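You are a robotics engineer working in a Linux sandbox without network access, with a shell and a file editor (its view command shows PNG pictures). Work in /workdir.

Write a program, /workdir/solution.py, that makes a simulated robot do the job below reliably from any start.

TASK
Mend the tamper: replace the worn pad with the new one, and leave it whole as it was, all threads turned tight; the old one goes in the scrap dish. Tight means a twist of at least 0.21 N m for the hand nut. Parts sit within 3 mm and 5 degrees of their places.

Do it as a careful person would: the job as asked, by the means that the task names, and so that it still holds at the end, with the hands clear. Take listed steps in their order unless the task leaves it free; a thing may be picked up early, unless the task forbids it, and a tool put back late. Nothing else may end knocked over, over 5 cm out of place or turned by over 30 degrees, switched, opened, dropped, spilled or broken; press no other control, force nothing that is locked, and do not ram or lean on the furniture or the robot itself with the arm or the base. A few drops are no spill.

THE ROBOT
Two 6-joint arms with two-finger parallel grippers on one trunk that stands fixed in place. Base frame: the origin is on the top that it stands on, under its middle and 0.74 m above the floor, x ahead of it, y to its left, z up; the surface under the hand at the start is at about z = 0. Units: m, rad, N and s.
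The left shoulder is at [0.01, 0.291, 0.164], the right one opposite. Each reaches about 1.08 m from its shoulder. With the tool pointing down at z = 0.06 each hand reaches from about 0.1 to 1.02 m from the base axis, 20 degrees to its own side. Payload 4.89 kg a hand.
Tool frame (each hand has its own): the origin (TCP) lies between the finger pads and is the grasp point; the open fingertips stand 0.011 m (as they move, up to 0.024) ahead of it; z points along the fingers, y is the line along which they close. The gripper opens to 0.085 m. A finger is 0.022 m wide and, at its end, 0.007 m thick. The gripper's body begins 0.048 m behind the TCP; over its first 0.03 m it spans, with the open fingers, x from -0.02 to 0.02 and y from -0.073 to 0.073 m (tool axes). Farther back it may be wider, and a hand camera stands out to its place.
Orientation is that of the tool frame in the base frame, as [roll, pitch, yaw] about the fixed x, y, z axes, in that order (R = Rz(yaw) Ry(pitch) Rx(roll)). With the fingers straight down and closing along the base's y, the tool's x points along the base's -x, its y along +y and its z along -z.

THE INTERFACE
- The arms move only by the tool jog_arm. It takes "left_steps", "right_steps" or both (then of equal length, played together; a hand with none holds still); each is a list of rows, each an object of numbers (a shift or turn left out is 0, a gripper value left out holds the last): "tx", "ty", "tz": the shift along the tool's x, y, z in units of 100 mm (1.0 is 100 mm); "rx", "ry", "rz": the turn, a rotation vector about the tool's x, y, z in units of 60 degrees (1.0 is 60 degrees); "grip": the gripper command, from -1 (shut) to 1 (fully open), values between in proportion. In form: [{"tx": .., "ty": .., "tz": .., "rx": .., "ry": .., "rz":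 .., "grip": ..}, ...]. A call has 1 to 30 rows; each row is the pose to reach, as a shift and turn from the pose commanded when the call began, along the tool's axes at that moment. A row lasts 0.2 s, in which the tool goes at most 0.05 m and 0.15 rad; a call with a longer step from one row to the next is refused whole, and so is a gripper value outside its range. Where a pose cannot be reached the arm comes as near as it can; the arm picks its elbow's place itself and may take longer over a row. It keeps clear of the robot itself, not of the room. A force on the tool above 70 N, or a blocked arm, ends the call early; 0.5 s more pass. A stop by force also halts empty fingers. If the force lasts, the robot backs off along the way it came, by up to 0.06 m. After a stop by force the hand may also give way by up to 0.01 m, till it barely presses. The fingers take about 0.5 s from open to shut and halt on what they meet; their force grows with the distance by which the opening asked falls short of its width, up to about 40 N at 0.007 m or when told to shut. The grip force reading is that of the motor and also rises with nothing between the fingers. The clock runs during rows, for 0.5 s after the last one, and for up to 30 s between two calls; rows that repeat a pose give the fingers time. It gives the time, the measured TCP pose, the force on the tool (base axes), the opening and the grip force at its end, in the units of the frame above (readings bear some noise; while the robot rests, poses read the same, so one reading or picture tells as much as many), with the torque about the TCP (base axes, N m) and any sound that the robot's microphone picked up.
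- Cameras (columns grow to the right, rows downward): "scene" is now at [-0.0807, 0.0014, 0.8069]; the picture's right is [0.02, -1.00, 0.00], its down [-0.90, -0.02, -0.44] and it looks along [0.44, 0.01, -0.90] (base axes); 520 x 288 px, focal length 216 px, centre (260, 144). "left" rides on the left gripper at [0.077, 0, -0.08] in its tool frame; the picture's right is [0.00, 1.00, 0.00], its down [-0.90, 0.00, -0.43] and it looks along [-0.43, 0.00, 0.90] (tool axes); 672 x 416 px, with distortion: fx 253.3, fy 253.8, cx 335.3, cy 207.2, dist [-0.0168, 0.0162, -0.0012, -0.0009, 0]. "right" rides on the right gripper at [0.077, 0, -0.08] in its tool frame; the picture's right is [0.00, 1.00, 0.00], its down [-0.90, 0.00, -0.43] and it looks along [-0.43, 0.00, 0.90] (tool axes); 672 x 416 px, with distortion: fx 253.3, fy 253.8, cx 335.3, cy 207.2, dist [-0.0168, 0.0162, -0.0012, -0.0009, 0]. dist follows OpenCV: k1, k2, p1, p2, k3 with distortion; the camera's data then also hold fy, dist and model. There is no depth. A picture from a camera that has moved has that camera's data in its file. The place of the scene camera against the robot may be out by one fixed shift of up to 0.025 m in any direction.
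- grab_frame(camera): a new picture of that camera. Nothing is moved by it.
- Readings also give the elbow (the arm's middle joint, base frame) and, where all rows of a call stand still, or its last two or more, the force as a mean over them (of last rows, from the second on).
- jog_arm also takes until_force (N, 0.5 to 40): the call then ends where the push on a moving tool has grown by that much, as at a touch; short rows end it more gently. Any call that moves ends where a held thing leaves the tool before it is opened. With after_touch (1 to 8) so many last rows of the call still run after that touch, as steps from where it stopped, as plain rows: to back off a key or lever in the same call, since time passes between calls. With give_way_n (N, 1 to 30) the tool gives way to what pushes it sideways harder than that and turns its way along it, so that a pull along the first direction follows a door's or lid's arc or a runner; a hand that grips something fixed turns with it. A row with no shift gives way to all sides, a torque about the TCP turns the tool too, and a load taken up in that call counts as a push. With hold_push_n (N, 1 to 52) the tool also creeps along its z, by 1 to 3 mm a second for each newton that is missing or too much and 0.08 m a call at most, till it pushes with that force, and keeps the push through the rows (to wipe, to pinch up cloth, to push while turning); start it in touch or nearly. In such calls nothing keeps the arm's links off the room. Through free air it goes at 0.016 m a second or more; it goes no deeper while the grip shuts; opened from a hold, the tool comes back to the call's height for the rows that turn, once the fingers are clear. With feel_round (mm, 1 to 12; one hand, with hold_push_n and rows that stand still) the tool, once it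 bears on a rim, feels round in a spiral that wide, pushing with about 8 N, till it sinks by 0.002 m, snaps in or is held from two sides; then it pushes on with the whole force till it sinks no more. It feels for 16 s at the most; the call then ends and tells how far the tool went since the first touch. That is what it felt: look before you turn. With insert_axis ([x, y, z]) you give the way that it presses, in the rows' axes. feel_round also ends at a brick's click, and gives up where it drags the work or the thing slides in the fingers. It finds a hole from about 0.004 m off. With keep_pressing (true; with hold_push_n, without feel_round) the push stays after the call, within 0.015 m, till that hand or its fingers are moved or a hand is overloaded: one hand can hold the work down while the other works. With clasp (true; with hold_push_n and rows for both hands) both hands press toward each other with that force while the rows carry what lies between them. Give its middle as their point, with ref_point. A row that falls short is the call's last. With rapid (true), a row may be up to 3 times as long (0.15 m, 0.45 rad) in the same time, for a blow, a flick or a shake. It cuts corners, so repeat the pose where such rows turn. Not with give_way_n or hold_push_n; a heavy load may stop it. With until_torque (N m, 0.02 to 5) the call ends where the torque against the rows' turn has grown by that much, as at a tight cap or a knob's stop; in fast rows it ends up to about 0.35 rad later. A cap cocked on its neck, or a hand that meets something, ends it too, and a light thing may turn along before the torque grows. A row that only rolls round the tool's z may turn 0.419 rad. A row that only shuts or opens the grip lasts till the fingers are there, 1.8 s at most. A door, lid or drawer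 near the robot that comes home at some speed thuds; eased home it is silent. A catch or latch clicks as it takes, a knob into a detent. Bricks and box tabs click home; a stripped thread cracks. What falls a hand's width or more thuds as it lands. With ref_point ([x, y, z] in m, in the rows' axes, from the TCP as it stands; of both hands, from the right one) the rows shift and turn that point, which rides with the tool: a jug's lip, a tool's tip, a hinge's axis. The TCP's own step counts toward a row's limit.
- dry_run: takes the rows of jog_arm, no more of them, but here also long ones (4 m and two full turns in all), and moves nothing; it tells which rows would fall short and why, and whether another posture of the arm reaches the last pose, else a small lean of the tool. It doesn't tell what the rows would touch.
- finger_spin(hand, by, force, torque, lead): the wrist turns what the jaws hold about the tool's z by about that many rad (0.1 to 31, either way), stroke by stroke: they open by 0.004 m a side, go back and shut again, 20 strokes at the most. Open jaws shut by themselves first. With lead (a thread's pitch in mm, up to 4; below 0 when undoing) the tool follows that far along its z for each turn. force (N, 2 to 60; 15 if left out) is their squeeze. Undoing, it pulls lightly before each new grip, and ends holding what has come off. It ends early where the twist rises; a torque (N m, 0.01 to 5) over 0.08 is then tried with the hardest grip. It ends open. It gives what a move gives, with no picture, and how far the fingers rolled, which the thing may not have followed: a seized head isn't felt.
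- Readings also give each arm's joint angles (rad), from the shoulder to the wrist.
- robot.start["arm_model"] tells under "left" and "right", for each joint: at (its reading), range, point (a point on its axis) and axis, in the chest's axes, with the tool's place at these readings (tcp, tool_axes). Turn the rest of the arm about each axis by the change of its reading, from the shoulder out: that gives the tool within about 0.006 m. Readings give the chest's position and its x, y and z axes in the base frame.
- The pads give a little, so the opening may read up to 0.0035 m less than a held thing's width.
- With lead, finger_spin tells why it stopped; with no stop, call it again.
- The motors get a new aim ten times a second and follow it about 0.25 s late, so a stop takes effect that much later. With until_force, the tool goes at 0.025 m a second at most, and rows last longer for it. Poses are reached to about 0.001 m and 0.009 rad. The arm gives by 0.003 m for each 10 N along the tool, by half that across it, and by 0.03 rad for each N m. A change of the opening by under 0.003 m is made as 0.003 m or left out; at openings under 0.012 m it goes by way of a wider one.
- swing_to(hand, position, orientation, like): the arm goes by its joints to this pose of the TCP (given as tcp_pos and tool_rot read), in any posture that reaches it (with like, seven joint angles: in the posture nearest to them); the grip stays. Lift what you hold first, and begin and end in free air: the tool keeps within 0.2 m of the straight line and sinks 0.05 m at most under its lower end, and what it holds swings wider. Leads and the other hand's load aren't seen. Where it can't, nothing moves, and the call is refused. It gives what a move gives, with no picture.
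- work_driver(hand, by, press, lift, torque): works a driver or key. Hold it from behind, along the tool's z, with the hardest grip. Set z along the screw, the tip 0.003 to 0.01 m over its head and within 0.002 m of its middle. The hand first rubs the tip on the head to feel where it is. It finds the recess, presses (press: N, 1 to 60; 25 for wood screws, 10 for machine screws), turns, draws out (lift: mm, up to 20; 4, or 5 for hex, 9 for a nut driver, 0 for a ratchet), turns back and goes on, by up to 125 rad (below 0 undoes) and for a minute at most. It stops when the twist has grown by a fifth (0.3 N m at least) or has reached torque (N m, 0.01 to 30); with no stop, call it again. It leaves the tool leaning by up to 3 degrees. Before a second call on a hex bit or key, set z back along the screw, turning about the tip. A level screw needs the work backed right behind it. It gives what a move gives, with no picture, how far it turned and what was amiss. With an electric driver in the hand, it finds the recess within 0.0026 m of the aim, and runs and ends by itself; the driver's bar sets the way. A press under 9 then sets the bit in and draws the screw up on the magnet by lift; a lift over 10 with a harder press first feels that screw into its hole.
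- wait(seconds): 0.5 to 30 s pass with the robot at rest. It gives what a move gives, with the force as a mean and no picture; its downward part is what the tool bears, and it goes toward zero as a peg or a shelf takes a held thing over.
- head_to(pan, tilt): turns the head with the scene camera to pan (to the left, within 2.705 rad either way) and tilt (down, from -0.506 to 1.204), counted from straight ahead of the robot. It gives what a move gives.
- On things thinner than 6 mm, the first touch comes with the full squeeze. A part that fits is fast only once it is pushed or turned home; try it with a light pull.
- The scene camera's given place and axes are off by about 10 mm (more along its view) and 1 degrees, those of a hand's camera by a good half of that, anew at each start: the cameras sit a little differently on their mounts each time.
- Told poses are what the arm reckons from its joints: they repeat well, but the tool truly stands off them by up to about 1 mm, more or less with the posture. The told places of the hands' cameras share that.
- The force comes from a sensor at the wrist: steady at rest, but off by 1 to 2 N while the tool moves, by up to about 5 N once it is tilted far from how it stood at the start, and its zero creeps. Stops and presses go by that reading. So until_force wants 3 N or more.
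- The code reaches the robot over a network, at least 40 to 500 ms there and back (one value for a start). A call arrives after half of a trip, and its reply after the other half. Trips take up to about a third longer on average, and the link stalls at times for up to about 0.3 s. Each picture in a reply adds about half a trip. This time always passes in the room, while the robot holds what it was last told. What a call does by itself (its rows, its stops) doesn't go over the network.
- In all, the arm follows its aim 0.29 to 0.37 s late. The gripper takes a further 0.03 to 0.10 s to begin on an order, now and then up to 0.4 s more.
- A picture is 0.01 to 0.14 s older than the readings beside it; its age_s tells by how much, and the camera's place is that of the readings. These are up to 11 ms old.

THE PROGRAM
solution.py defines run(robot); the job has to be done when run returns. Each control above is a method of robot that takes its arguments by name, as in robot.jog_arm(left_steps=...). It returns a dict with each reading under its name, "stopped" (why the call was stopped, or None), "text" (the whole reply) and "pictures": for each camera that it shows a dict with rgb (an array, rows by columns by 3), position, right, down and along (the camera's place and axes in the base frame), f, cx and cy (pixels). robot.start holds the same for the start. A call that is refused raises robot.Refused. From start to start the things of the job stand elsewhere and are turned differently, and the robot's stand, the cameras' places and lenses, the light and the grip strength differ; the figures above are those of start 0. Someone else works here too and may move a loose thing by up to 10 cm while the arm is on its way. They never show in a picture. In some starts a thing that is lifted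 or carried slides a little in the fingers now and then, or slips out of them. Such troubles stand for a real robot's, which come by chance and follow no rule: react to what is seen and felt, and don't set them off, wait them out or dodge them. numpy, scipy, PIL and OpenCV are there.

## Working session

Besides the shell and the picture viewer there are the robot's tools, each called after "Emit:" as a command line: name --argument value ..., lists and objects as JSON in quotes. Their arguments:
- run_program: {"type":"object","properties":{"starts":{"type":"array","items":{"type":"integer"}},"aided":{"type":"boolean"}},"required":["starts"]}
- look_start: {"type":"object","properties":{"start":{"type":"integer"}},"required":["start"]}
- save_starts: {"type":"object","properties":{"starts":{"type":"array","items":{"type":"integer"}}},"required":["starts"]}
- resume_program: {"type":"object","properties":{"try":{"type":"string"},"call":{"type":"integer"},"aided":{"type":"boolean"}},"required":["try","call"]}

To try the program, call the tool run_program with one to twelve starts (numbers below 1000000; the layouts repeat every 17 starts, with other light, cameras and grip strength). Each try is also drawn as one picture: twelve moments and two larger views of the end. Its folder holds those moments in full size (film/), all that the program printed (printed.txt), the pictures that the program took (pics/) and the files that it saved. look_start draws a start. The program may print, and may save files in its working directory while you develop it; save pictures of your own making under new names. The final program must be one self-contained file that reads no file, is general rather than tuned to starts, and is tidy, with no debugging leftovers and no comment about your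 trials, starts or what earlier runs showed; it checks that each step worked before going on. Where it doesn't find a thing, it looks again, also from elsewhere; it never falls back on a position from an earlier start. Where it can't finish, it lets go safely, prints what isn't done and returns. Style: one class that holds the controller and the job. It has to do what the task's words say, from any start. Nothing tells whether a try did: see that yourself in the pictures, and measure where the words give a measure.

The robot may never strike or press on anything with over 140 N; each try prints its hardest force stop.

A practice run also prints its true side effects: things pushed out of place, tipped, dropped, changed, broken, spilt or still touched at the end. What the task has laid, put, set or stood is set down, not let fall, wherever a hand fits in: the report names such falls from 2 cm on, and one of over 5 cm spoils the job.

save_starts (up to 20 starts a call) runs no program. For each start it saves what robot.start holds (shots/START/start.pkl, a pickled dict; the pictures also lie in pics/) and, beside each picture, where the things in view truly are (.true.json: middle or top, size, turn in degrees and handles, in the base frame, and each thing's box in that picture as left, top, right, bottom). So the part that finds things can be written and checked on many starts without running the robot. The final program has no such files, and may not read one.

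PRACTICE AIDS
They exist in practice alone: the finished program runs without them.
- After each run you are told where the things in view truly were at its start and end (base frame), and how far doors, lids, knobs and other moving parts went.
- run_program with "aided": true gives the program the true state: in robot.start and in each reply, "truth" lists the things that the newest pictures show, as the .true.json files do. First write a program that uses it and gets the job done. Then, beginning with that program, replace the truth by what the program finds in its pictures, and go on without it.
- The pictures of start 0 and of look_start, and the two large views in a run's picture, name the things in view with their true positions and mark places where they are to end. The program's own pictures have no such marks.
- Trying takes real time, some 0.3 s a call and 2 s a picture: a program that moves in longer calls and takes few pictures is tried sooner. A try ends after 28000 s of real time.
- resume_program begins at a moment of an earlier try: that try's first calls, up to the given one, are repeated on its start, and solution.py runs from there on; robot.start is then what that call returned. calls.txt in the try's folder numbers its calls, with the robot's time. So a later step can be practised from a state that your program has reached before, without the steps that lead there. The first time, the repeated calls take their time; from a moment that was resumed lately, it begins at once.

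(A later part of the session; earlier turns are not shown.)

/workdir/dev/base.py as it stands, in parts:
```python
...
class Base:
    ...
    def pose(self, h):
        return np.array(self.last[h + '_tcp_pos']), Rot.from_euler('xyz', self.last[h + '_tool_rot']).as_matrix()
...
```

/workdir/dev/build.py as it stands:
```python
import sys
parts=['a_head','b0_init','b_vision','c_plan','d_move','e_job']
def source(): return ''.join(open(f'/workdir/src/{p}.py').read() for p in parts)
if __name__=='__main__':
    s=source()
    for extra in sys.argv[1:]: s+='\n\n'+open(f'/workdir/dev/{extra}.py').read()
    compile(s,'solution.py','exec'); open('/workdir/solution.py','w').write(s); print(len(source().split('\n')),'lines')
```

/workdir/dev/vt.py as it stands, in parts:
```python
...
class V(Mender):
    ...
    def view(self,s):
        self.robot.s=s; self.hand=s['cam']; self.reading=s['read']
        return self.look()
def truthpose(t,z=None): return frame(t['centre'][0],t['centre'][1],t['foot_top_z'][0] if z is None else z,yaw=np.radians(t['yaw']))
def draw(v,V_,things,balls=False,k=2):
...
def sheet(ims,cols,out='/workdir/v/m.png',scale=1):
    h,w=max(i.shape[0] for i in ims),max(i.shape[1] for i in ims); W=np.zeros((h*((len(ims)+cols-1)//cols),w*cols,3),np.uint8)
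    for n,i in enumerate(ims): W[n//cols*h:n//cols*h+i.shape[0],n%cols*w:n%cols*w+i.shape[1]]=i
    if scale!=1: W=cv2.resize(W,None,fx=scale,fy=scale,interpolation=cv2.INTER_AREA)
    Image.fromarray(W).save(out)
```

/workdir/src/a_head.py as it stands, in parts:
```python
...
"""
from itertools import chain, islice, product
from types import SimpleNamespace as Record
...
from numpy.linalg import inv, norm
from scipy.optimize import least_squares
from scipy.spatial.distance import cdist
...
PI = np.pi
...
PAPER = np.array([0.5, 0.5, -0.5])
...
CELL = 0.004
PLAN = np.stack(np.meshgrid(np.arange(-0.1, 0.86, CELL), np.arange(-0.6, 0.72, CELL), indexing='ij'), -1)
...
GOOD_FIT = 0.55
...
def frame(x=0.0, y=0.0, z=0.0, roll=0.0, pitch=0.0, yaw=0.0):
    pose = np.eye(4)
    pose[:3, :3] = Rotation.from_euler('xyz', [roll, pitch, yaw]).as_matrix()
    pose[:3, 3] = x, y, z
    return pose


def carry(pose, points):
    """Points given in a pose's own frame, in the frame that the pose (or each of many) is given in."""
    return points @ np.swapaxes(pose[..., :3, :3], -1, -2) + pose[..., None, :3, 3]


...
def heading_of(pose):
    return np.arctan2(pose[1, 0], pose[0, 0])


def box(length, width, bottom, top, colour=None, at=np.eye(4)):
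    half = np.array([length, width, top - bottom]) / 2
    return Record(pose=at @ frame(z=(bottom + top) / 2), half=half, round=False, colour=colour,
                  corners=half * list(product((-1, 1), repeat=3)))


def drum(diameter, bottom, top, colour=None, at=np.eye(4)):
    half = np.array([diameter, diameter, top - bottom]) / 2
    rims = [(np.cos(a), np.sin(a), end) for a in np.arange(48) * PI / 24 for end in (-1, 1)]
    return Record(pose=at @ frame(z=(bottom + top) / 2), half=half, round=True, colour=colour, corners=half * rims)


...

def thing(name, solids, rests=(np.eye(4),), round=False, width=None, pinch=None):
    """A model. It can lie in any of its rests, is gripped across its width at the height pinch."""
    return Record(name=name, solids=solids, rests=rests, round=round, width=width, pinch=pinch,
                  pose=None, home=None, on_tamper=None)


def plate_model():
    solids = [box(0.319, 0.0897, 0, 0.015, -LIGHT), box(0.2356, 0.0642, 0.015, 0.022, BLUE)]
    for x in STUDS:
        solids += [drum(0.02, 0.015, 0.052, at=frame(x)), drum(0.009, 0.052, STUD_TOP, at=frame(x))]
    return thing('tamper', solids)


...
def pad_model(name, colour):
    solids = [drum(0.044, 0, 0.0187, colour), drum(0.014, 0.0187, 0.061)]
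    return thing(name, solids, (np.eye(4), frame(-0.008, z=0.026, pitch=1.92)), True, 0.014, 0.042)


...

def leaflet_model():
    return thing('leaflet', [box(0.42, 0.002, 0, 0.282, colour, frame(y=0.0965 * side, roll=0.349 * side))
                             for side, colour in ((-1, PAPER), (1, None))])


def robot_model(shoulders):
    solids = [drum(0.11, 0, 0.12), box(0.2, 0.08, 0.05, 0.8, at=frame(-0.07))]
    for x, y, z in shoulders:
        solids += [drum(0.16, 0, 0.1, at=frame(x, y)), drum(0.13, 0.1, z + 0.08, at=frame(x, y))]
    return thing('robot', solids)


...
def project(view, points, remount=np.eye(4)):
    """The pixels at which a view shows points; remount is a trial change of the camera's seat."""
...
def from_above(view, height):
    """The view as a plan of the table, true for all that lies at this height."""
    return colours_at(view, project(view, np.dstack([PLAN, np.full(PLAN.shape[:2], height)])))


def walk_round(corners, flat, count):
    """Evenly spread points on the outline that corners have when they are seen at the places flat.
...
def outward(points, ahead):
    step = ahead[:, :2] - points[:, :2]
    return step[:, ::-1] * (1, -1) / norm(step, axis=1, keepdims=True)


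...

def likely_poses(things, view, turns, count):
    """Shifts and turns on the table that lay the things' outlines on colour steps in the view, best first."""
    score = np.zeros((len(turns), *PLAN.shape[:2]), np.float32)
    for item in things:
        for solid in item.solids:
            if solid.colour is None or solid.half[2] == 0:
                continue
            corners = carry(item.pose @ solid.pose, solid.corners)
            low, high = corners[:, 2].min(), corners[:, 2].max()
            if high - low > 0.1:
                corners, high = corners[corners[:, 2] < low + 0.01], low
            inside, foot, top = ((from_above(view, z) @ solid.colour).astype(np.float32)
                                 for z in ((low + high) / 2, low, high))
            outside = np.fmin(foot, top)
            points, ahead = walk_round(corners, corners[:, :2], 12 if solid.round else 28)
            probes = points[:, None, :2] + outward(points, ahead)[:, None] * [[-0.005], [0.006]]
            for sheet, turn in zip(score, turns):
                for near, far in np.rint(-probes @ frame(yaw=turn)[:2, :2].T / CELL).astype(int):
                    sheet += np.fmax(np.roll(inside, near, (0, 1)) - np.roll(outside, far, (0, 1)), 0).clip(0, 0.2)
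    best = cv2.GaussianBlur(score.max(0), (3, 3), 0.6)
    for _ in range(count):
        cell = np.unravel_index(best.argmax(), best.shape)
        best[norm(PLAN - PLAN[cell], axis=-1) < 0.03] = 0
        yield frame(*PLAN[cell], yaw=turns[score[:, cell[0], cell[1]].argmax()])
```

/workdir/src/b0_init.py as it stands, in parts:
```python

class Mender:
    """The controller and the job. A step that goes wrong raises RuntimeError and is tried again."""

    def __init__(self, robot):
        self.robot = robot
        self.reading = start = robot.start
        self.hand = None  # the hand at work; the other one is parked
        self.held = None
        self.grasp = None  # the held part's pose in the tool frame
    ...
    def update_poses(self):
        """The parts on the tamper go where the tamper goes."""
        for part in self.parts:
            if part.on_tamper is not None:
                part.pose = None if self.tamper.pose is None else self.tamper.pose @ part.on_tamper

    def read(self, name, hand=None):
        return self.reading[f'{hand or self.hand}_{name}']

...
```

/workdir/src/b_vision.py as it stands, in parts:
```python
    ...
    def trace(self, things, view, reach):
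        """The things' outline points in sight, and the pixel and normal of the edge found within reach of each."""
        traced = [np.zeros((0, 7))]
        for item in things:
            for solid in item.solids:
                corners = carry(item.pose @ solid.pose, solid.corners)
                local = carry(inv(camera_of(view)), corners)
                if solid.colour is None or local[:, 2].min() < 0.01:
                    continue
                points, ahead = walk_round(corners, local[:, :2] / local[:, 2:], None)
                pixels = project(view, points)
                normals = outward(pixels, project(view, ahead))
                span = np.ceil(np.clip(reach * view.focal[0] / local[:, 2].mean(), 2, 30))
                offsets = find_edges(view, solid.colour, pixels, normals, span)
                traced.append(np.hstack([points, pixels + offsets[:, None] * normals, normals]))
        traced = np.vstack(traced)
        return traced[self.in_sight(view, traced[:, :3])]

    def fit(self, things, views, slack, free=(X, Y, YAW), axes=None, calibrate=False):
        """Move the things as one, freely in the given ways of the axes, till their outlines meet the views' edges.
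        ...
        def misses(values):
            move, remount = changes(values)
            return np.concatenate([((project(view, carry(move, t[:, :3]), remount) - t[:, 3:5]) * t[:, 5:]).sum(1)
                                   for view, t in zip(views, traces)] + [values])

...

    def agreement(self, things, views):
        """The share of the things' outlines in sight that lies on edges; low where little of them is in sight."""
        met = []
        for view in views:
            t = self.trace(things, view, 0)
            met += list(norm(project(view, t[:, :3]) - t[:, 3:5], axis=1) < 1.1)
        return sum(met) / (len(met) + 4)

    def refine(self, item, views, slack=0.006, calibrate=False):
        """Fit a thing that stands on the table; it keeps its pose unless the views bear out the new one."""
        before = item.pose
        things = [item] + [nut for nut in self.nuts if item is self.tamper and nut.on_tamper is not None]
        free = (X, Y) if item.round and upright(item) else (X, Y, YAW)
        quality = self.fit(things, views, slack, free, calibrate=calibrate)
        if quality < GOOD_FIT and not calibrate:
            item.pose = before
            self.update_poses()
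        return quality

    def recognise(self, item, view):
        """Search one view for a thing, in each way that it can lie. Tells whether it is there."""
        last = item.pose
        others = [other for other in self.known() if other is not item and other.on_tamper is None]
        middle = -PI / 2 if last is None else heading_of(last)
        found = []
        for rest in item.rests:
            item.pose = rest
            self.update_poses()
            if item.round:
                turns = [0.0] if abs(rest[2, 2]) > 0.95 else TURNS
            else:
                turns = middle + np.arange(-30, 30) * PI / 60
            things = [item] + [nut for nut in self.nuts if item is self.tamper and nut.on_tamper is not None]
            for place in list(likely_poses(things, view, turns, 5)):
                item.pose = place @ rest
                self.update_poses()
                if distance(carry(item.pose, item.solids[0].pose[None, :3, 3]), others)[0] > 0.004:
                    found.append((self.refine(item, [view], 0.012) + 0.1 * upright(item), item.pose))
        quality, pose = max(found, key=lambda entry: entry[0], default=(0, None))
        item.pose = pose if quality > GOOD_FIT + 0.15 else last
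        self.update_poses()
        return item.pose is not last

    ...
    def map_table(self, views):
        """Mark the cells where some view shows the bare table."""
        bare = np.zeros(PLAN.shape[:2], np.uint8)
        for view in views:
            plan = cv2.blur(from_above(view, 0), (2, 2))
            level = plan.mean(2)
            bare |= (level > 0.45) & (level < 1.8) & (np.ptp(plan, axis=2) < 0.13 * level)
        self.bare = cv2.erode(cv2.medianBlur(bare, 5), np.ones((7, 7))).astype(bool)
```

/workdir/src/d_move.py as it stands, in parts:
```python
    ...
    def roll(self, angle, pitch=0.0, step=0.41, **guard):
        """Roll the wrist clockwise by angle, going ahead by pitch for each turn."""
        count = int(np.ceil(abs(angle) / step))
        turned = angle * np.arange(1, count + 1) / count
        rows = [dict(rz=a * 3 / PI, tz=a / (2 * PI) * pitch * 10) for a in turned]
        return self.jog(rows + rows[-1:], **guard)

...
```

View /workdir/v/m.png

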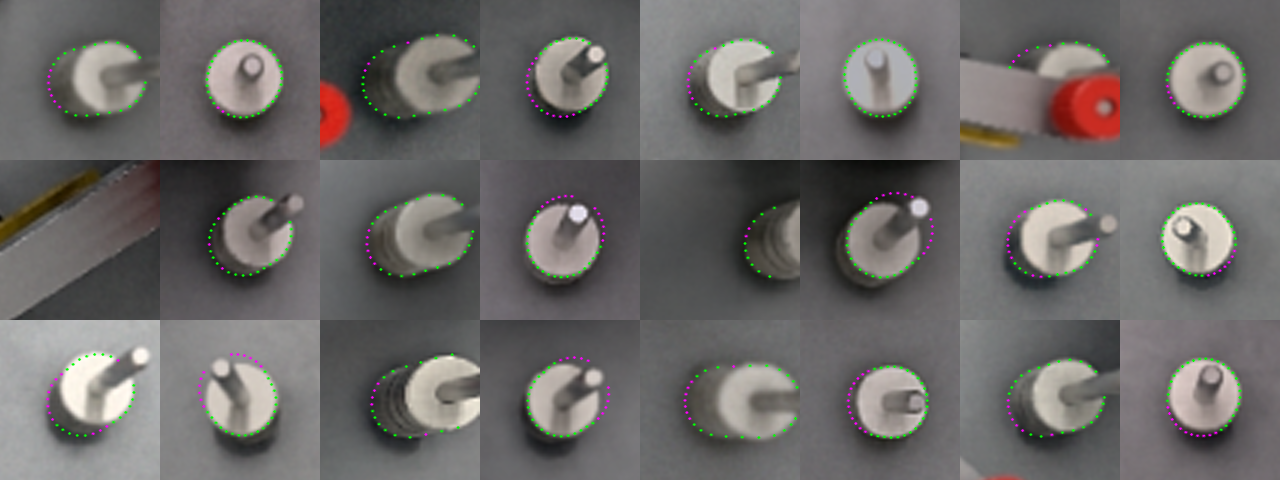

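```bash
cd /workdir && python3 - <<'EOF'
import re
p='src/a_head.py'; s=open(p).read()
s=s.replace("solids = [drum(0.044, 0, 0.0187, colour), drum(0.014, 0.0187, 0.061)]","solids = [drum(0.0435, 0.0186, 0.0187, colour), drum(0.044, 0, 0.0187), drum(0.014, 0.0187, 0.061)]")
open(p,'w').write(s)
p='src/b_vision.py'; s=open(p).read()
s=s.replace("plan = cv2.blur(from_above(view, 0), (2, 2))","plan = cv2.blur(np.nan_to_num(from_above(view, 0)), (2, 2))")
open(p,'w').write(s)
EOF
python3 dev/t8.py
cat > dev/t9.py <<'EOF'
exec(open('/workdir/dev/vt.py').read())
L=pickle.load(open('/workdir/dev/layouts.pkl','rb')); C=pickle.load(open('/workdir/dev/cal.pkl','rb'))
ims=[]
for k in (1,2,3,5,6,7,8,9,10,12,13,15):
    S=pickle.load(open(f'/workdir/runs/009_start{k}/shots.pkl','rb')); v=V(k); v.mount=C[k]['mount']; v.tamper.pose=C[k]['tamper']; v.update_poses()
    t=[t for t in L[k] if 'leaflet' in t['name']][0]
    for s in S:
        if s['tag']!='overview': continue
        o=v.view(s); it=v.leaflet; it.pose=np.eye(4)
        c=[norm(p[:2,3]-t['centre'][:2]) for p in likely_poses([it],o,-PI/2+np.arange(-30,30)*PI/60,8)]
        it.pose=truthpose(t); q=v.fit([it],[o],.012)
        print(k,s['cam'],t['centre'],t['yaw'],np.round(np.array(c)*1000),round(q,2),np.round(it.pose[:2,3]-t['centre'][:2],3))
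        if k in(1,5,9): ims.append(draw(o,v,[it],k=1))
sheet(ims,2,'/workdir/v/n.png')
EOF
python3 dev/t9.py
```

```text
1 right [  4. 272. 285. 331. 129. 298. 771. 807.] 0.86
1 left [  2. 182. 428. 523. 288. 491. 307. 364.] 0.9
2 right [  6. 130. 413. 371. 922. 514. 424. 363.] 0.85
2 left [  4. 213. 565. 376. 437. 459. 171. 686.] 0.89
3 right [  3. 375. 313. 195. 758. 245. 333. 485.] 0.86
3 left [  3. 265. 335. 144. 390. 450. 368. 281.] 0.9
5 right [348. 313. 455. 286. 387. 823. 275. 332.] 0.73
5 left [  1. 436. 127. 407. 394. 377. 323.  93.] 0.9
6 right [ 391.  554.  580. 1091.  304.  525.  371.  656.] 0.0
6 left [  1. 171. 398. 133. 663. 557. 378. 652.] 0.84
7 right [  2. 297. 216. 546. 145. 456. 626. 565.] 0.81
7 left [  2. 210. 564. 599. 381. 527. 196. 475.] 0.89
8 right [ 303.  544.  522. 1023.  277.  565.  454.  627.] 0.0
8 left [  1. 423. 551. 466. 701. 345. 353. 384.] 0.88
9 right [  5. 303. 203. 170. 747. 733. 444. 187.] 0.88
9 left [  3. 288. 238. 294. 387. 254. 335. 619.] 0.89
10 right [334.   2. 417. 200. 320. 222. 230. 338.] 0.83
10 left [  2. 338. 491. 229. 270. 316. 499. 423.] 0.88
12 right [594. 423. 480. 409. 371. 954.   5. 154.] 0.79
12 left [  3. 216. 462. 366. 455. 582. 432. 309.] 0.88
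13 right [  2. 291. 272. 429. 428. 823. 263. 280.] 0.85
13 left [  2. 310. 509. 547. 435. 230. 267. 490.] 0.89
15 right [  2. 300. 382. 301. 104. 811. 392. 408.] 0.86
15 left [  2. 175. 462. 300. 500. 408. 415. 351.] 0.9
1 right [0.541, 0.189, 0.133] -92.0 [203.   6.  28. 240. 210. 200.  46.  37.] 0.84 [ 0.002 -0.001]
1 left [0.541, 0.189, 0.133] -92.0 [242. 233. 254. 229. 270. 520. 460. 434.] 0.4 [ 0.    -0.001]
2 right [0.528, 0.144, 0.133] -93.0 [232. 165. 196. 278. 136.  18.  22. 308.] 0.75 [ 0.003 -0.004]
2 left [0.528, 0.144, 0.133] -93.0 [553. 494. 522. 481. 466. 572. 458. 453.] 0.41 [0.001 0.   ]
3 right [0.66, 0.188, 0.133] -92.0 [169.  29. 134. 177. 169.  61. 272.  22.] 0.89 [0.005 0.006]
3 left [0.66, 0.188, 0.133] -92.0 [217. 174. 199.  28. 201.   6. 238.  36.] 0.88 [ 0.003 -0.   ]
5 right [0.6, -0.014, 0.133] -78.0 [201. 180. 184. 216. 178.   4. 206. 248.] 0.61 [0.003 0.001]
5 left [0.6, -0.014, 0.133] -78.0 [ 10. 653. 709. 678. 693. 642. 625. 614.] 0.61 [0.    0.003]
6 right [0.585, 0.047, 0.133] -94.0 [469. 361. 443. 261. 324. 496. 396. 403.] 0.65 [ 0.001 -0.003]
6 left [0.585, 0.047, 0.133] -94.0 [ 18. 321. 263.  19. 319.  55.  49. 242.] 0.57 [ 0.002 -0.001]
7 right [0.579, -0.03, 0.133] -73.0 [215. 240. 263. 208.  11.  55. 210.  76.] 0.58 [0.003 0.002]
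7 left [0.579, -0.03, 0.133] -73.0 [ 20. 724. 633. 639. 647. 677. 657. 710.] 0.57 [-0.     0.001]
8 right [0.603, 0.14, 0.133] -81.0 [374. 406. 343. 310. 438.  25.   9. 276.] 0.66 [ 0.003 -0.005]
8 left [0.603, 0.14, 0.133] -81.0 [606. 551. 585. 527. 506. 492. 477. 400.] 0.74 [ 0.002 -0.002]
9 right [0.601, -0.151, 0.133] -109.0 [426. 208. 445. 394. 396.  25. 174. 232.] 0.6 [ 0.002 -0.001]
9 left [0.601, -0.151, 0.133] -109.0 [721. 765. 736. 698. 686. 783. 670. 661.] 0.78 [ 0.005 -0.002]
10 right [0.592, 0.122, 0.133] -95.0 [ 35. 132. 174. 801.  22.  75. 121. 693.] 0.61 [ 0.001 -0.005]
10 left [0.592, 0.122, 0.133] -95.0 [ 15.  18.  50. 134. 113.  89.  79. 121.] 0.52 [ 0.003 -0.001]
12 right [0.624, 0.203, 0.133] -87.0 [141. 143. 146. 153. 167. 161. 888.  25.] 0.86 [0.004 0.007]
12 left [0.624, 0.203, 0.133] -87.0 [167.  29. 136.  36.  61. 180. 153.  67.] 0.88 [0.003 0.   ]
13 right [0.664, 0.057, 0.133] -89.0 [392. 380. 387. 412. 381. 410. 442. 381.] 0.7 [ 0.005 -0.001]
13 left [0.664, 0.057, 0.133] -89.0 [383. 384. 388. 386. 394. 400. 408. 410.] 0.86 [ 0.004 -0.003]
15 right [0.576, 0.036, 0.133] -106.0 [282. 251. 223.  36. 309.   9.  45.  91.] 0.55 [ 0.001 -0.004]
15 left [0.576, 0.036, 0.133] -106.0 [591. 569. 523. 550. 615. 508. 495. 636.] 0.54 [ 0.002 -0.002]
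```

View /workdir/v/n.png

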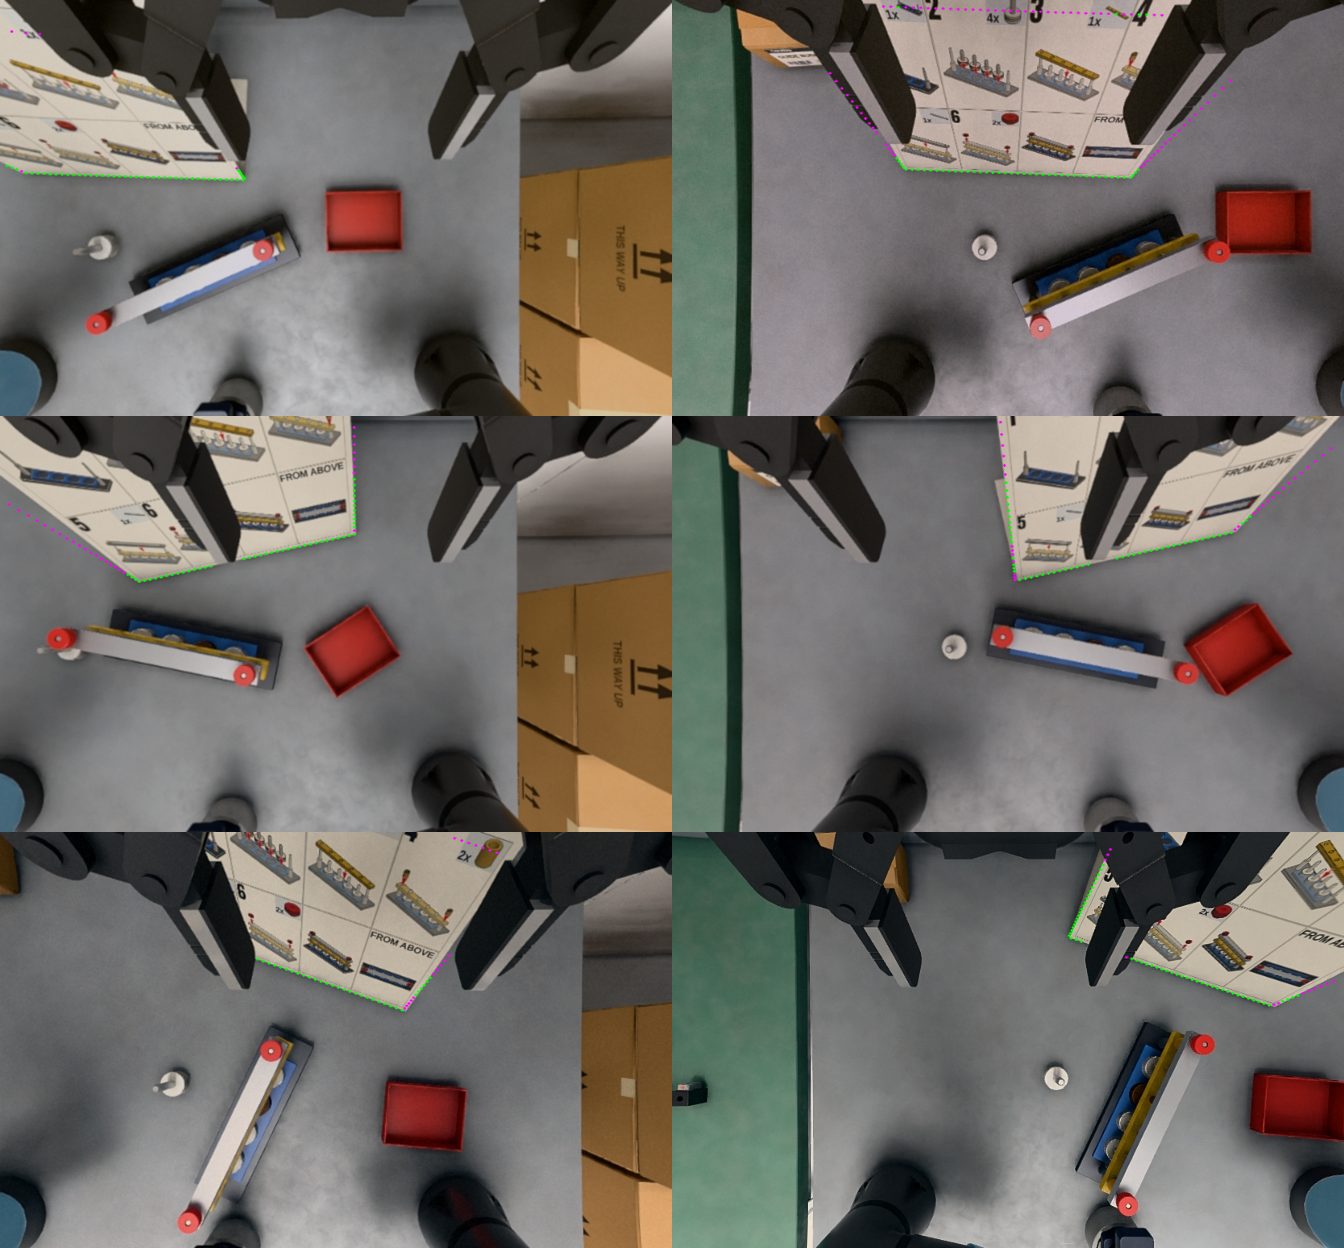

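```bash
cd /workdir && cat > dev/t10.py <<'EOF'
exec(open('/workdir/dev/vt.py').read())
L=pickle.load(open('/workdir/dev/layouts.pkl','rb')); C=pickle.load(open('/workdir/dev/cal.pkl','rb'))
data=[]
for k in (1,2,5,7,9,10,15,3):
    S=pickle.load(open(f'/workdir/runs/009_start{k}/shots.pkl','rb')); v=V(k); v.mount=C[k]['mount']; v.tamper.pose=C[k]['tamper']; v.update_poses()
    t=[t for t in L[k] if 'leaflet' in t['name']][0]; print(t['size'])
    vs=[v.view(s) for s in S if s['tag']=='overview']
    for h in ('left','right'):
        s=dict(v.robot.start['pictures'][h],cam=h,read=v.robot.start); vs.append(v.view(s))
    data.append((v,vs,truthpose(t)))
for slope in (.35,.39,.43,.47):
  for ln in (.282,.297):
    qs=[]
    for v,vs,p in data:
        v.leaflet.solids=[box(.42,.002,0,ln,PAPER,frame(y=-.0965,roll=-slope))]; v.leaflet.pose=p
        qs.append(v.fit([v.leaflet],vs,.008))
    print(slope,ln,np.round(qs,2))
ims=[]
for v,vs,p in data[:4]:
    v.leaflet.solids=[box(.42,.002,0,.297,PAPER,frame(y=-.0965,roll=-.39))]; v.leaflet.pose=p; v.fit([v.leaflet],vs,.008)
    ims.append(draw(vs[2],v,[v.leaflet],k=1))
sheet(ims,2)
EOF
python3 dev/t10.py
```

```text
[0.42, 0.193, 0.265]
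[0.42, 0.193, 0.265]
[0.42, 0.193, 0.265]
[0.42, 0.193, 0.265]
[0.42, 0.193, 0.265]
[0.42, 0.193, 0.265]
[0.42, 0.193, 0.265]
[0.42, 0.193, 0.265]
0.35 0.282 [0.32 0.4  0.51 0.38 0.49 0.49 0.48 0.58]
0.35 0.297 [0.35 0.44 0.5  0.44 0.47 0.48 0.46 0.59]
0.39 0.282 [0.39 0.36 0.5  0.41 0.57 0.54 0.47 0.59]
0.39 0.297 [0.53 0.41 0.52 0.45 0.52 0.52 0.47 0.62]
0.43 0.282 [0.41 0.44 0.63 0.53 0.53 0.66 0.5  0.64]
0.43 0.297 [0.4  0.4  0.59 0.48 0.55 0.55 0.52 0.65]
0.47 0.282 [0.53 0.43 0.68 0.55 0.59 0.68 0.59 0.7 ]
0.47 0.297 [0.41 0.46 0.64 0.57 0.61 0.65 0.58 0.72]
```

View /workdir/v/m.png

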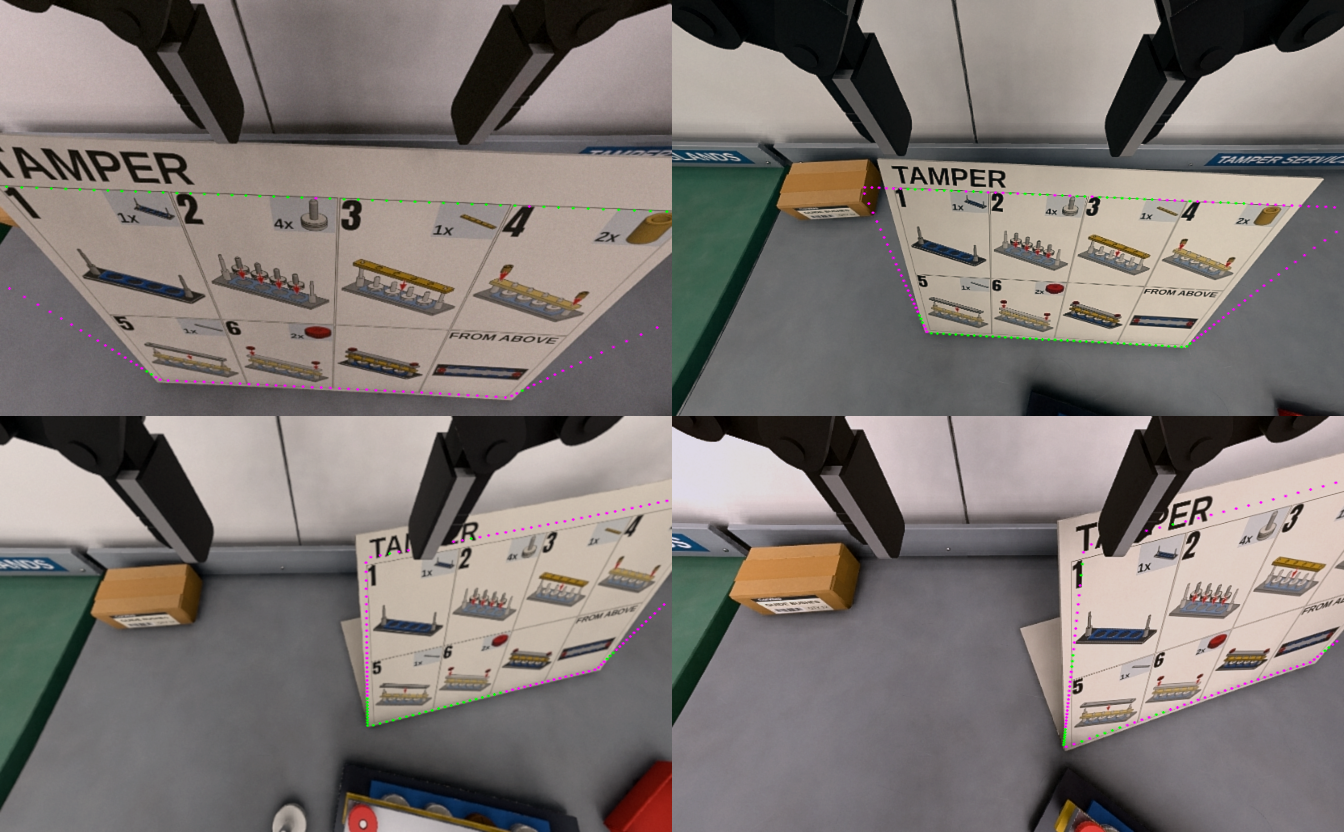

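```bash
cd /workdir && sed -i 's/for slope in (.35,.39,.43,.47)/for slope in (.49,.505,.523,.54)/; s/for ln in (.282,.297)/for ln in (.297,.302,.307)/; s/\.297,PAPER,frame(y=-.0965,roll=-.39)/.3,PAPER,frame(y=-.0965,roll=-.523)/' dev/t10.py && python3 dev/t10.py | tail -12
```

```text
0.49 0.297 [0.44 0.5  0.69 0.6  0.6  0.73 0.64 0.72]
0.49 0.302 [0.43 0.5  0.69 0.6  0.6  0.71 0.64 0.71]
0.49 0.307 [0.52 0.65 0.74 0.62 0.61 0.69 0.64 0.71]
0.505 0.297 [0.48 0.59 0.69 0.64 0.65 0.69 0.69 0.69]
0.505 0.302 [0.47 0.56 0.67 0.65 0.66 0.71 0.7  0.7 ]
0.505 0.307 [0.56 0.68 0.7  0.65 0.66 0.69 0.7  0.68]
0.523 0.297 [0.61 0.54 0.6  0.67 0.61 0.69 0.52 0.68]
0.523 0.302 [0.67 0.57 0.66 0.64 0.61 0.7  0.53 0.69]
0.523 0.307 [0.49 0.57 0.63 0.68 0.6  0.68 0.52 0.68]
0.54 0.297 [0.45 0.5  0.57 0.46 0.52 0.6  0.43 0.68]
0.54 0.302 [0.58 0.62 0.62 0.49 0.62 0.67 0.44 0.7 ]
0.54 0.307 [0.46 0.4  0.55 0.5  0.55 0.6  0.44 0.68]
```

View /workdir/v/m.png

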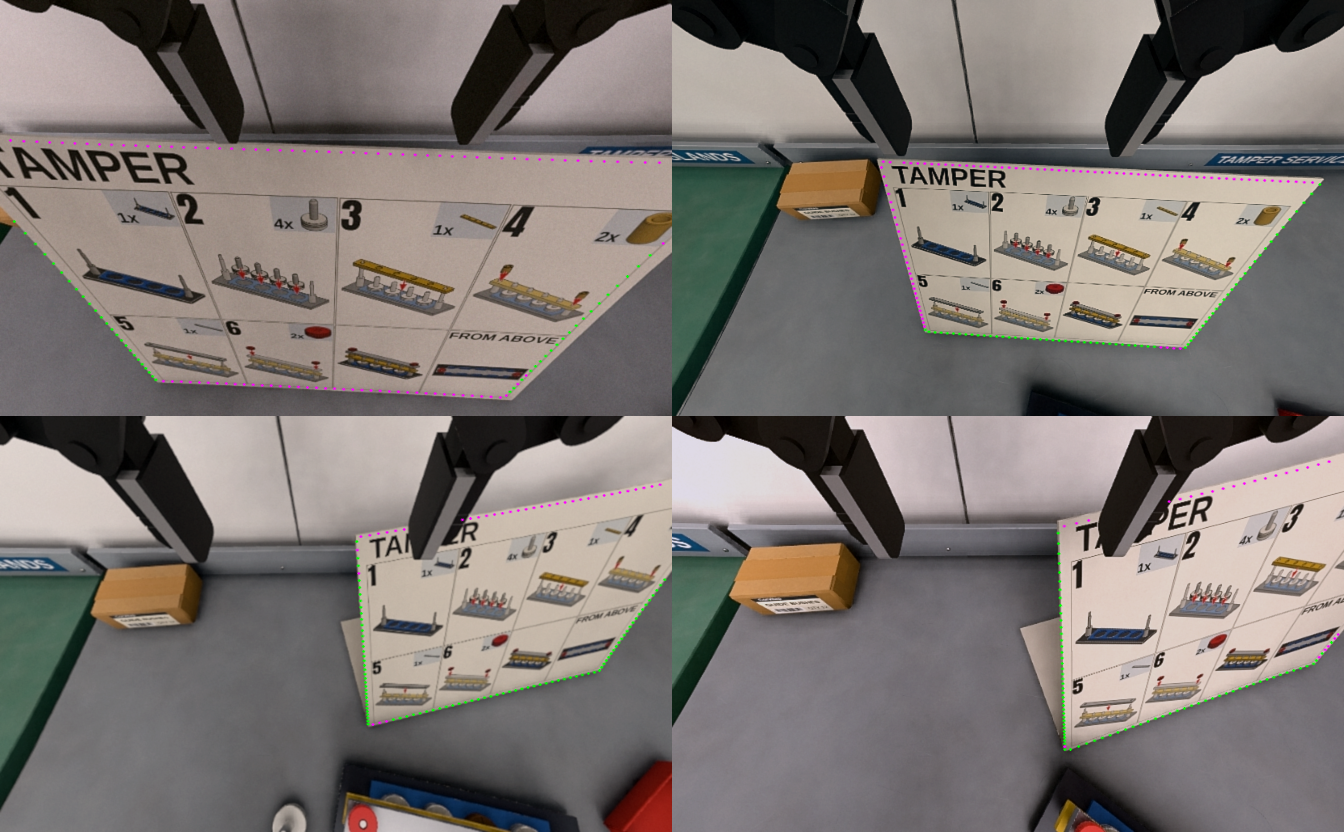

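```bash
cd /workdir && python3 - <<'EOF'
p='src/a_head.py'; s=open(p).read()
a=s.index("def leaflet_model"); b=s.index("def robot_model")
s=s[:a]+'''def leaflet_model():
    return thing('leaflet', [box(0.42, 0.002, 0, 0.305, PAPER, frame(y=-0.096, roll=-0.518)),
                             box(0.42, 0.002, 0, 0.268, at=frame(y=0.096, roll=0.152))], good_fit=0.35)


'''+s[b:]
s=s.replace('''def thing(name, solids, rests=(np.eye(4),), round=False, width=None, pinch=None):''','''def thing(name, solids, rests=(np.eye(4),), round=False, width=None, pinch=None, good_fit=0.55):''')
s=s.replace('''round=round, width=width, pinch=pinch,
                  pose''','''round=round, width=width, pinch=pinch,
                  good_fit=good_fit, pose''')
a=s.index("def likely_poses"); b=s.index("class Mender")
s=s[:a]+'''def likely_poses(things, view, turns, count):
    """Shifts and turns on the table that lay the things' outlines on colour steps in the view, best first."""
    plan_at = cache(lambda centimetres: from_above(view, centimetres / 100))
    score = np.zeros((len(turns), *PLAN.shape[:2]), np.float32)
    for item in things:
        for solid in item.solids:
            if solid.colour is None or solid.half[2] == 0:
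                continue
            corners = carry(item.pose @ solid.pose, solid.corners)
            points, ahead = walk_round(corners, corners[:, :2], 12 if solid.round else 28)
            probes = points[:, None, :2] + outward(points, ahead)[:, None] * [[-0.005], [0.006]]
            for point, probe in zip(points, probes):
                low, high = corners[:, 2].min(), corners[:, 2].max()
                if high - low > 0.1:
                    low = high = point[2]
                inside, foot, top = (plan_at(round(z * 100)) @ solid.colour.astype(np.float32)
                                     for z in ((low + high) / 2, low, high))
                outside = np.fmin(foot, top)
                for sheet, turn in zip(score, turns):
                    near, far = np.rint(-probe @ frame(yaw=turn)[:2, :2].T / CELL).astype(int)
                    sheet += np.fmax(np.roll(inside, near, (0, 1)) - np.roll(outside, far, (0, 1)), 0).clip(0, 0.2)
    best = cv2.GaussianBlur(score.max(0), (3, 3), 0.6)
    for _ in range(count):
        cell = np.unravel_index(best.argmax(), best.shape)
        best[norm(PLAN - PLAN[cell], axis=-1) < 0.03] = 0
        yield frame(*PLAN[cell], yaw=turns[score[:, cell[0], cell[1]].argmax()])


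'''+s[b:]
s=s.replace("from itertools","from functools import cache\nfrom itertools").replace("from scipy.optimize","from scipy.linalg import eigvalsh\nfrom scipy.optimize")
open(p,'w').write(s)

p='src/b_vision.py'; s=open(p).read()
s=s.replace('''        """The things' outline points in sight, and the pixel and normal of the edge found within reach of each."""
        traced = [np.zeros((0, 7))]''','''        """The things' outline points in sight: place, pixel and normal of the edge found within reach, direction."""
        traced = [np.zeros((0, 10))]''')
s=s.replace('''traced.append(np.hstack([points, pixels + offsets[:, None] * normals, normals]))''','''directions = (ahead - points) / norm(ahead - points, axis=1, keepdims=True)
                traced.append(np.hstack([points, pixels + offsets[:, None] * normals, normals, directions]))''')
s=s.replace("* t[:, 5:]).sum(1)","* t[:, 5:7]).sum(1)")
a=s.index("    def agreement"); b=s.index("    def refine")
s=s[:a]+'''    def agreement(self, things, views):
        """The share of the things' outlines in sight that lies on edges, in the direction where that is least."""
        in_sight, met = 2 * np.eye(2), np.zeros((2, 2))
        for view in views:
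            t = self.trace(things, view, 0)
            on_edge = norm(project(view, t[:, :3]) - t[:, 3:5], axis=1) < 1.1
            in_sight += t[:, 7:9].T @ t[:, 7:9]
            met += t[on_edge, 7:9].T @ t[on_edge, 7:9]
        return eigvalsh(met, in_sight)[0]

'''+s[b:]
s=s.replace("if quality < GOOD_FIT and not calibrate:","if quality < item.good_fit and not calibrate:")
s=s.replace("if quality > GOOD_FIT + 0.15 else last","if quality > item.good_fit + 0.1 else last")
open(p,'w').write(s)
p='src/a_head.py'; s=open(p).read()
s=s.replace("return thing('tamper', solids)","return thing('tamper', solids, good_fit=0.35)")
open(p,'w').write(s)
EOF
cat > dev/t7.py <<'EOF'
exec(open('/workdir/dev/vt.py').read())
L=pickle.load(open('/workdir/dev/layouts.pkl','rb')); C=pickle.load(open('/workdir/dev/cal.pkl','rb'))
maps=[]
for k in (1,2,3,5,6,7,8,9,10,12,13,15):
    S=pickle.load(open(f'/workdir/runs/009_start{k}/shots.pkl','rb')); v=V(k)
    out=[k]
    def err(item,name,o):
        if item.pose is None: return 'NONE'
        t=[t for t in L[k] if t['name']==name and (name!='pad' or t['centre'][2]<.04)][0]
        return '%.0f/%.1f q%.2f'%(1000*norm(item.pose[:2,3]-t['centre'][:2]), 0 if item.round else (np.degrees(heading_of(item.pose))-t['yaw']+90)%180-90, v.agreement([item],[o]))
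    ov=[v.view(s) for s in S if s['tag']=='overview']
    for o in ov:
        v.tamper.pose=None; v.update_poses(); v.recognise(v.tamper,o); out.append('T '+err(v.tamper,'setting plate',o))
    v.mount=C[k]['mount']; v.tamper.pose=C[k]['tamper']; v.update_poses()
    ov=[v.view(s) for s in S if s['tag']=='overview']
    out.append('cal q '+' '.join('%.2f'%v.agreement([v.tamper,*v.nuts],[v.view(s)]) for s in S if s['tag']=='cal' and s['cam']=='left'))
    for item,name in ((v.leaflet,'tamper leaflet'),(v.dish,'scrap dish'),(v.new_pad,'pad')):
        for o in ov:
            item.pose=None; t0=time.time(); r=v.recognise(item,o); out.append(f'{item.name[:4]} {err(item,name,o)}')
    print(*out,sep=' | ',flush=True)
    v.map_table(ov)
    im=np.nan_to_num(from_above(ov[0],0)); im2=np.nan_to_num(from_above(ov[-1],0)); im=np.where(PLAN[...,1:]<0,im,im2)
    im=(im*115).clip(0,255).astype(np.uint8); im[v.bare]=im[v.bare]//2+np.array([0,90,0],np.uint8); maps.append(im[::-1,::-1])
sheet(maps,4)
EOF
time python3 dev/t7.py
```

```text
1 | T 6/0.9 q0.77 | T NONE | cal q 0.37 0.33 0.45 0.34 0.17 0.35 0.20 0.32 | leaf 2/-0.2 q0.86 | leaf NONE | scra 1/-0.2 q0.97 | scra 1/-0.1 q0.93 | new  1/0.0 q0.85 | new  2/0.0 q0.90
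2 | T NONE | T NONE | cal q 0.22 0.13 0.29 0.17 0.12 0.21 0.14 0.21 | leaf NONE | leaf NONE | scra 0/-0.5 q0.97 | scra 0/-0.3 q0.94 | new  3/0.0 q0.85 | new  0/0.0 q0.89
3 | T 9/-0.4 q0.80 | T 4/-0.2 q0.77 | cal q 0.53 0.60 0.56 0.71 0.32 0.55 0.39 0.39 | leaf 29/0.2 q0.80 | leaf 18/0.3 q0.88 | scra 1/-0.1 q0.83 | scra 1/-0.2 q0.95 | new  2/0.0 q0.86 | new  1/0.0 q0.90
5 | T 4/0.5 q0.72 | T 13/0.9 q0.70 | cal q 0.51 0.68 0.68 0.68 0.63 0.50 0.58 0.38 | leaf NONE | leaf 3/-0.1 q0.61 | scra 1/0.1 q0.96 | scra 1/0.0 q0.93 | new  NONE | new  1/0.0 q0.90
6 | T 6/-1.0 q0.68 | T 17/-1.2 q0.75 | cal q 0.62 0.76 0.74 0.86 0.74 0.57 0.74 0.58 | leaf NONE | leaf NONE | scra 0/0.0 q0.97 | scra 1/0.0 q0.75 | new  NONE | new  1/0.0 q0.87
7 | T 6/0.2 q0.92 | T 6/0.1 q0.87 | cal q 0.49 0.69 0.64 0.65 0.39 0.60 0.44 0.24 | leaf NONE | leaf NONE | scra 1/0.1 q0.96 | scra 3/0.2 q0.94 | new  3/0.0 q0.85 | new  0/0.0 q0.89
8 | T 7/0.0 q0.82 | T NONE | cal q 0.77 0.75 0.91 0.74 0.64 0.83 0.45 0.82 | leaf NONE | leaf NONE | scra 2/-0.2 q0.85 | scra 1/0.1 q0.94 | new  NONE | new  1/0.0 q0.88
9 | T NONE | T 11/0.4 q0.88 | cal q 0.67 0.62 0.58 0.47 0.28 0.18 0.40 0.30 | leaf NONE | leaf NONE | scra 4/-0.7 q0.97 | scra 2/-0.6 q0.94 | new  3/0.0 q0.88 | new  2/0.0 q0.89
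10 | T 6/-0.1 q0.74 | T 3/-0.0 q0.79 | cal q 0.43 0.73 0.54 0.60 0.49 0.43 0.43 0.48 | leaf 807/-85.6 q0.71 | leaf 16/0.5 q0.61 | scra 2/0.0 q0.95 | scra 2/0.1 q0.93 | new  1/0.0 q0.83 | new  1/0.0 q0.88
12 | T 3/-0.2 q0.90 | T 5/-0.2 q0.82 | cal q 0.61 0.73 0.76 0.82 0.75 0.68 0.72 0.50 | leaf NONE | leaf 29/0.4 q0.88 | scra 1/-0.2 q0.77 | scra 0/0.2 q0.80 | new  NONE | new  1/0.0 q0.88
13 | T 8/-0.8 q0.76 | T 2/-0.9 q0.92 | cal q 0.56 0.78 0.69 0.67 0.54 0.70 0.37 0.45 | leaf NONE | leaf NONE | scra 2/-0.1 q0.87 | scra 2/0.0 q0.96 | new  2/0.0 q0.85 | new  1/0.0 q0.89
15 | T 12/-0.5 q0.86 | T 9/-0.8 q0.93 | cal q 0.52 0.73 0.80 0.85 0.76 0.43 0.74 0.35 | leaf NONE | leaf NONE | scra 2/-0.4 q0.79 | scra 2/0.0 q0.93 | new  3/0.0 q0.86 | new  1/0.0 q0.90Traceback (most recent call last):
  File "<stdin>", line 13, in <module>
ValueError: substring not found

real	1m4.083s
user	1m2.878s
sys	0m0.249s
```

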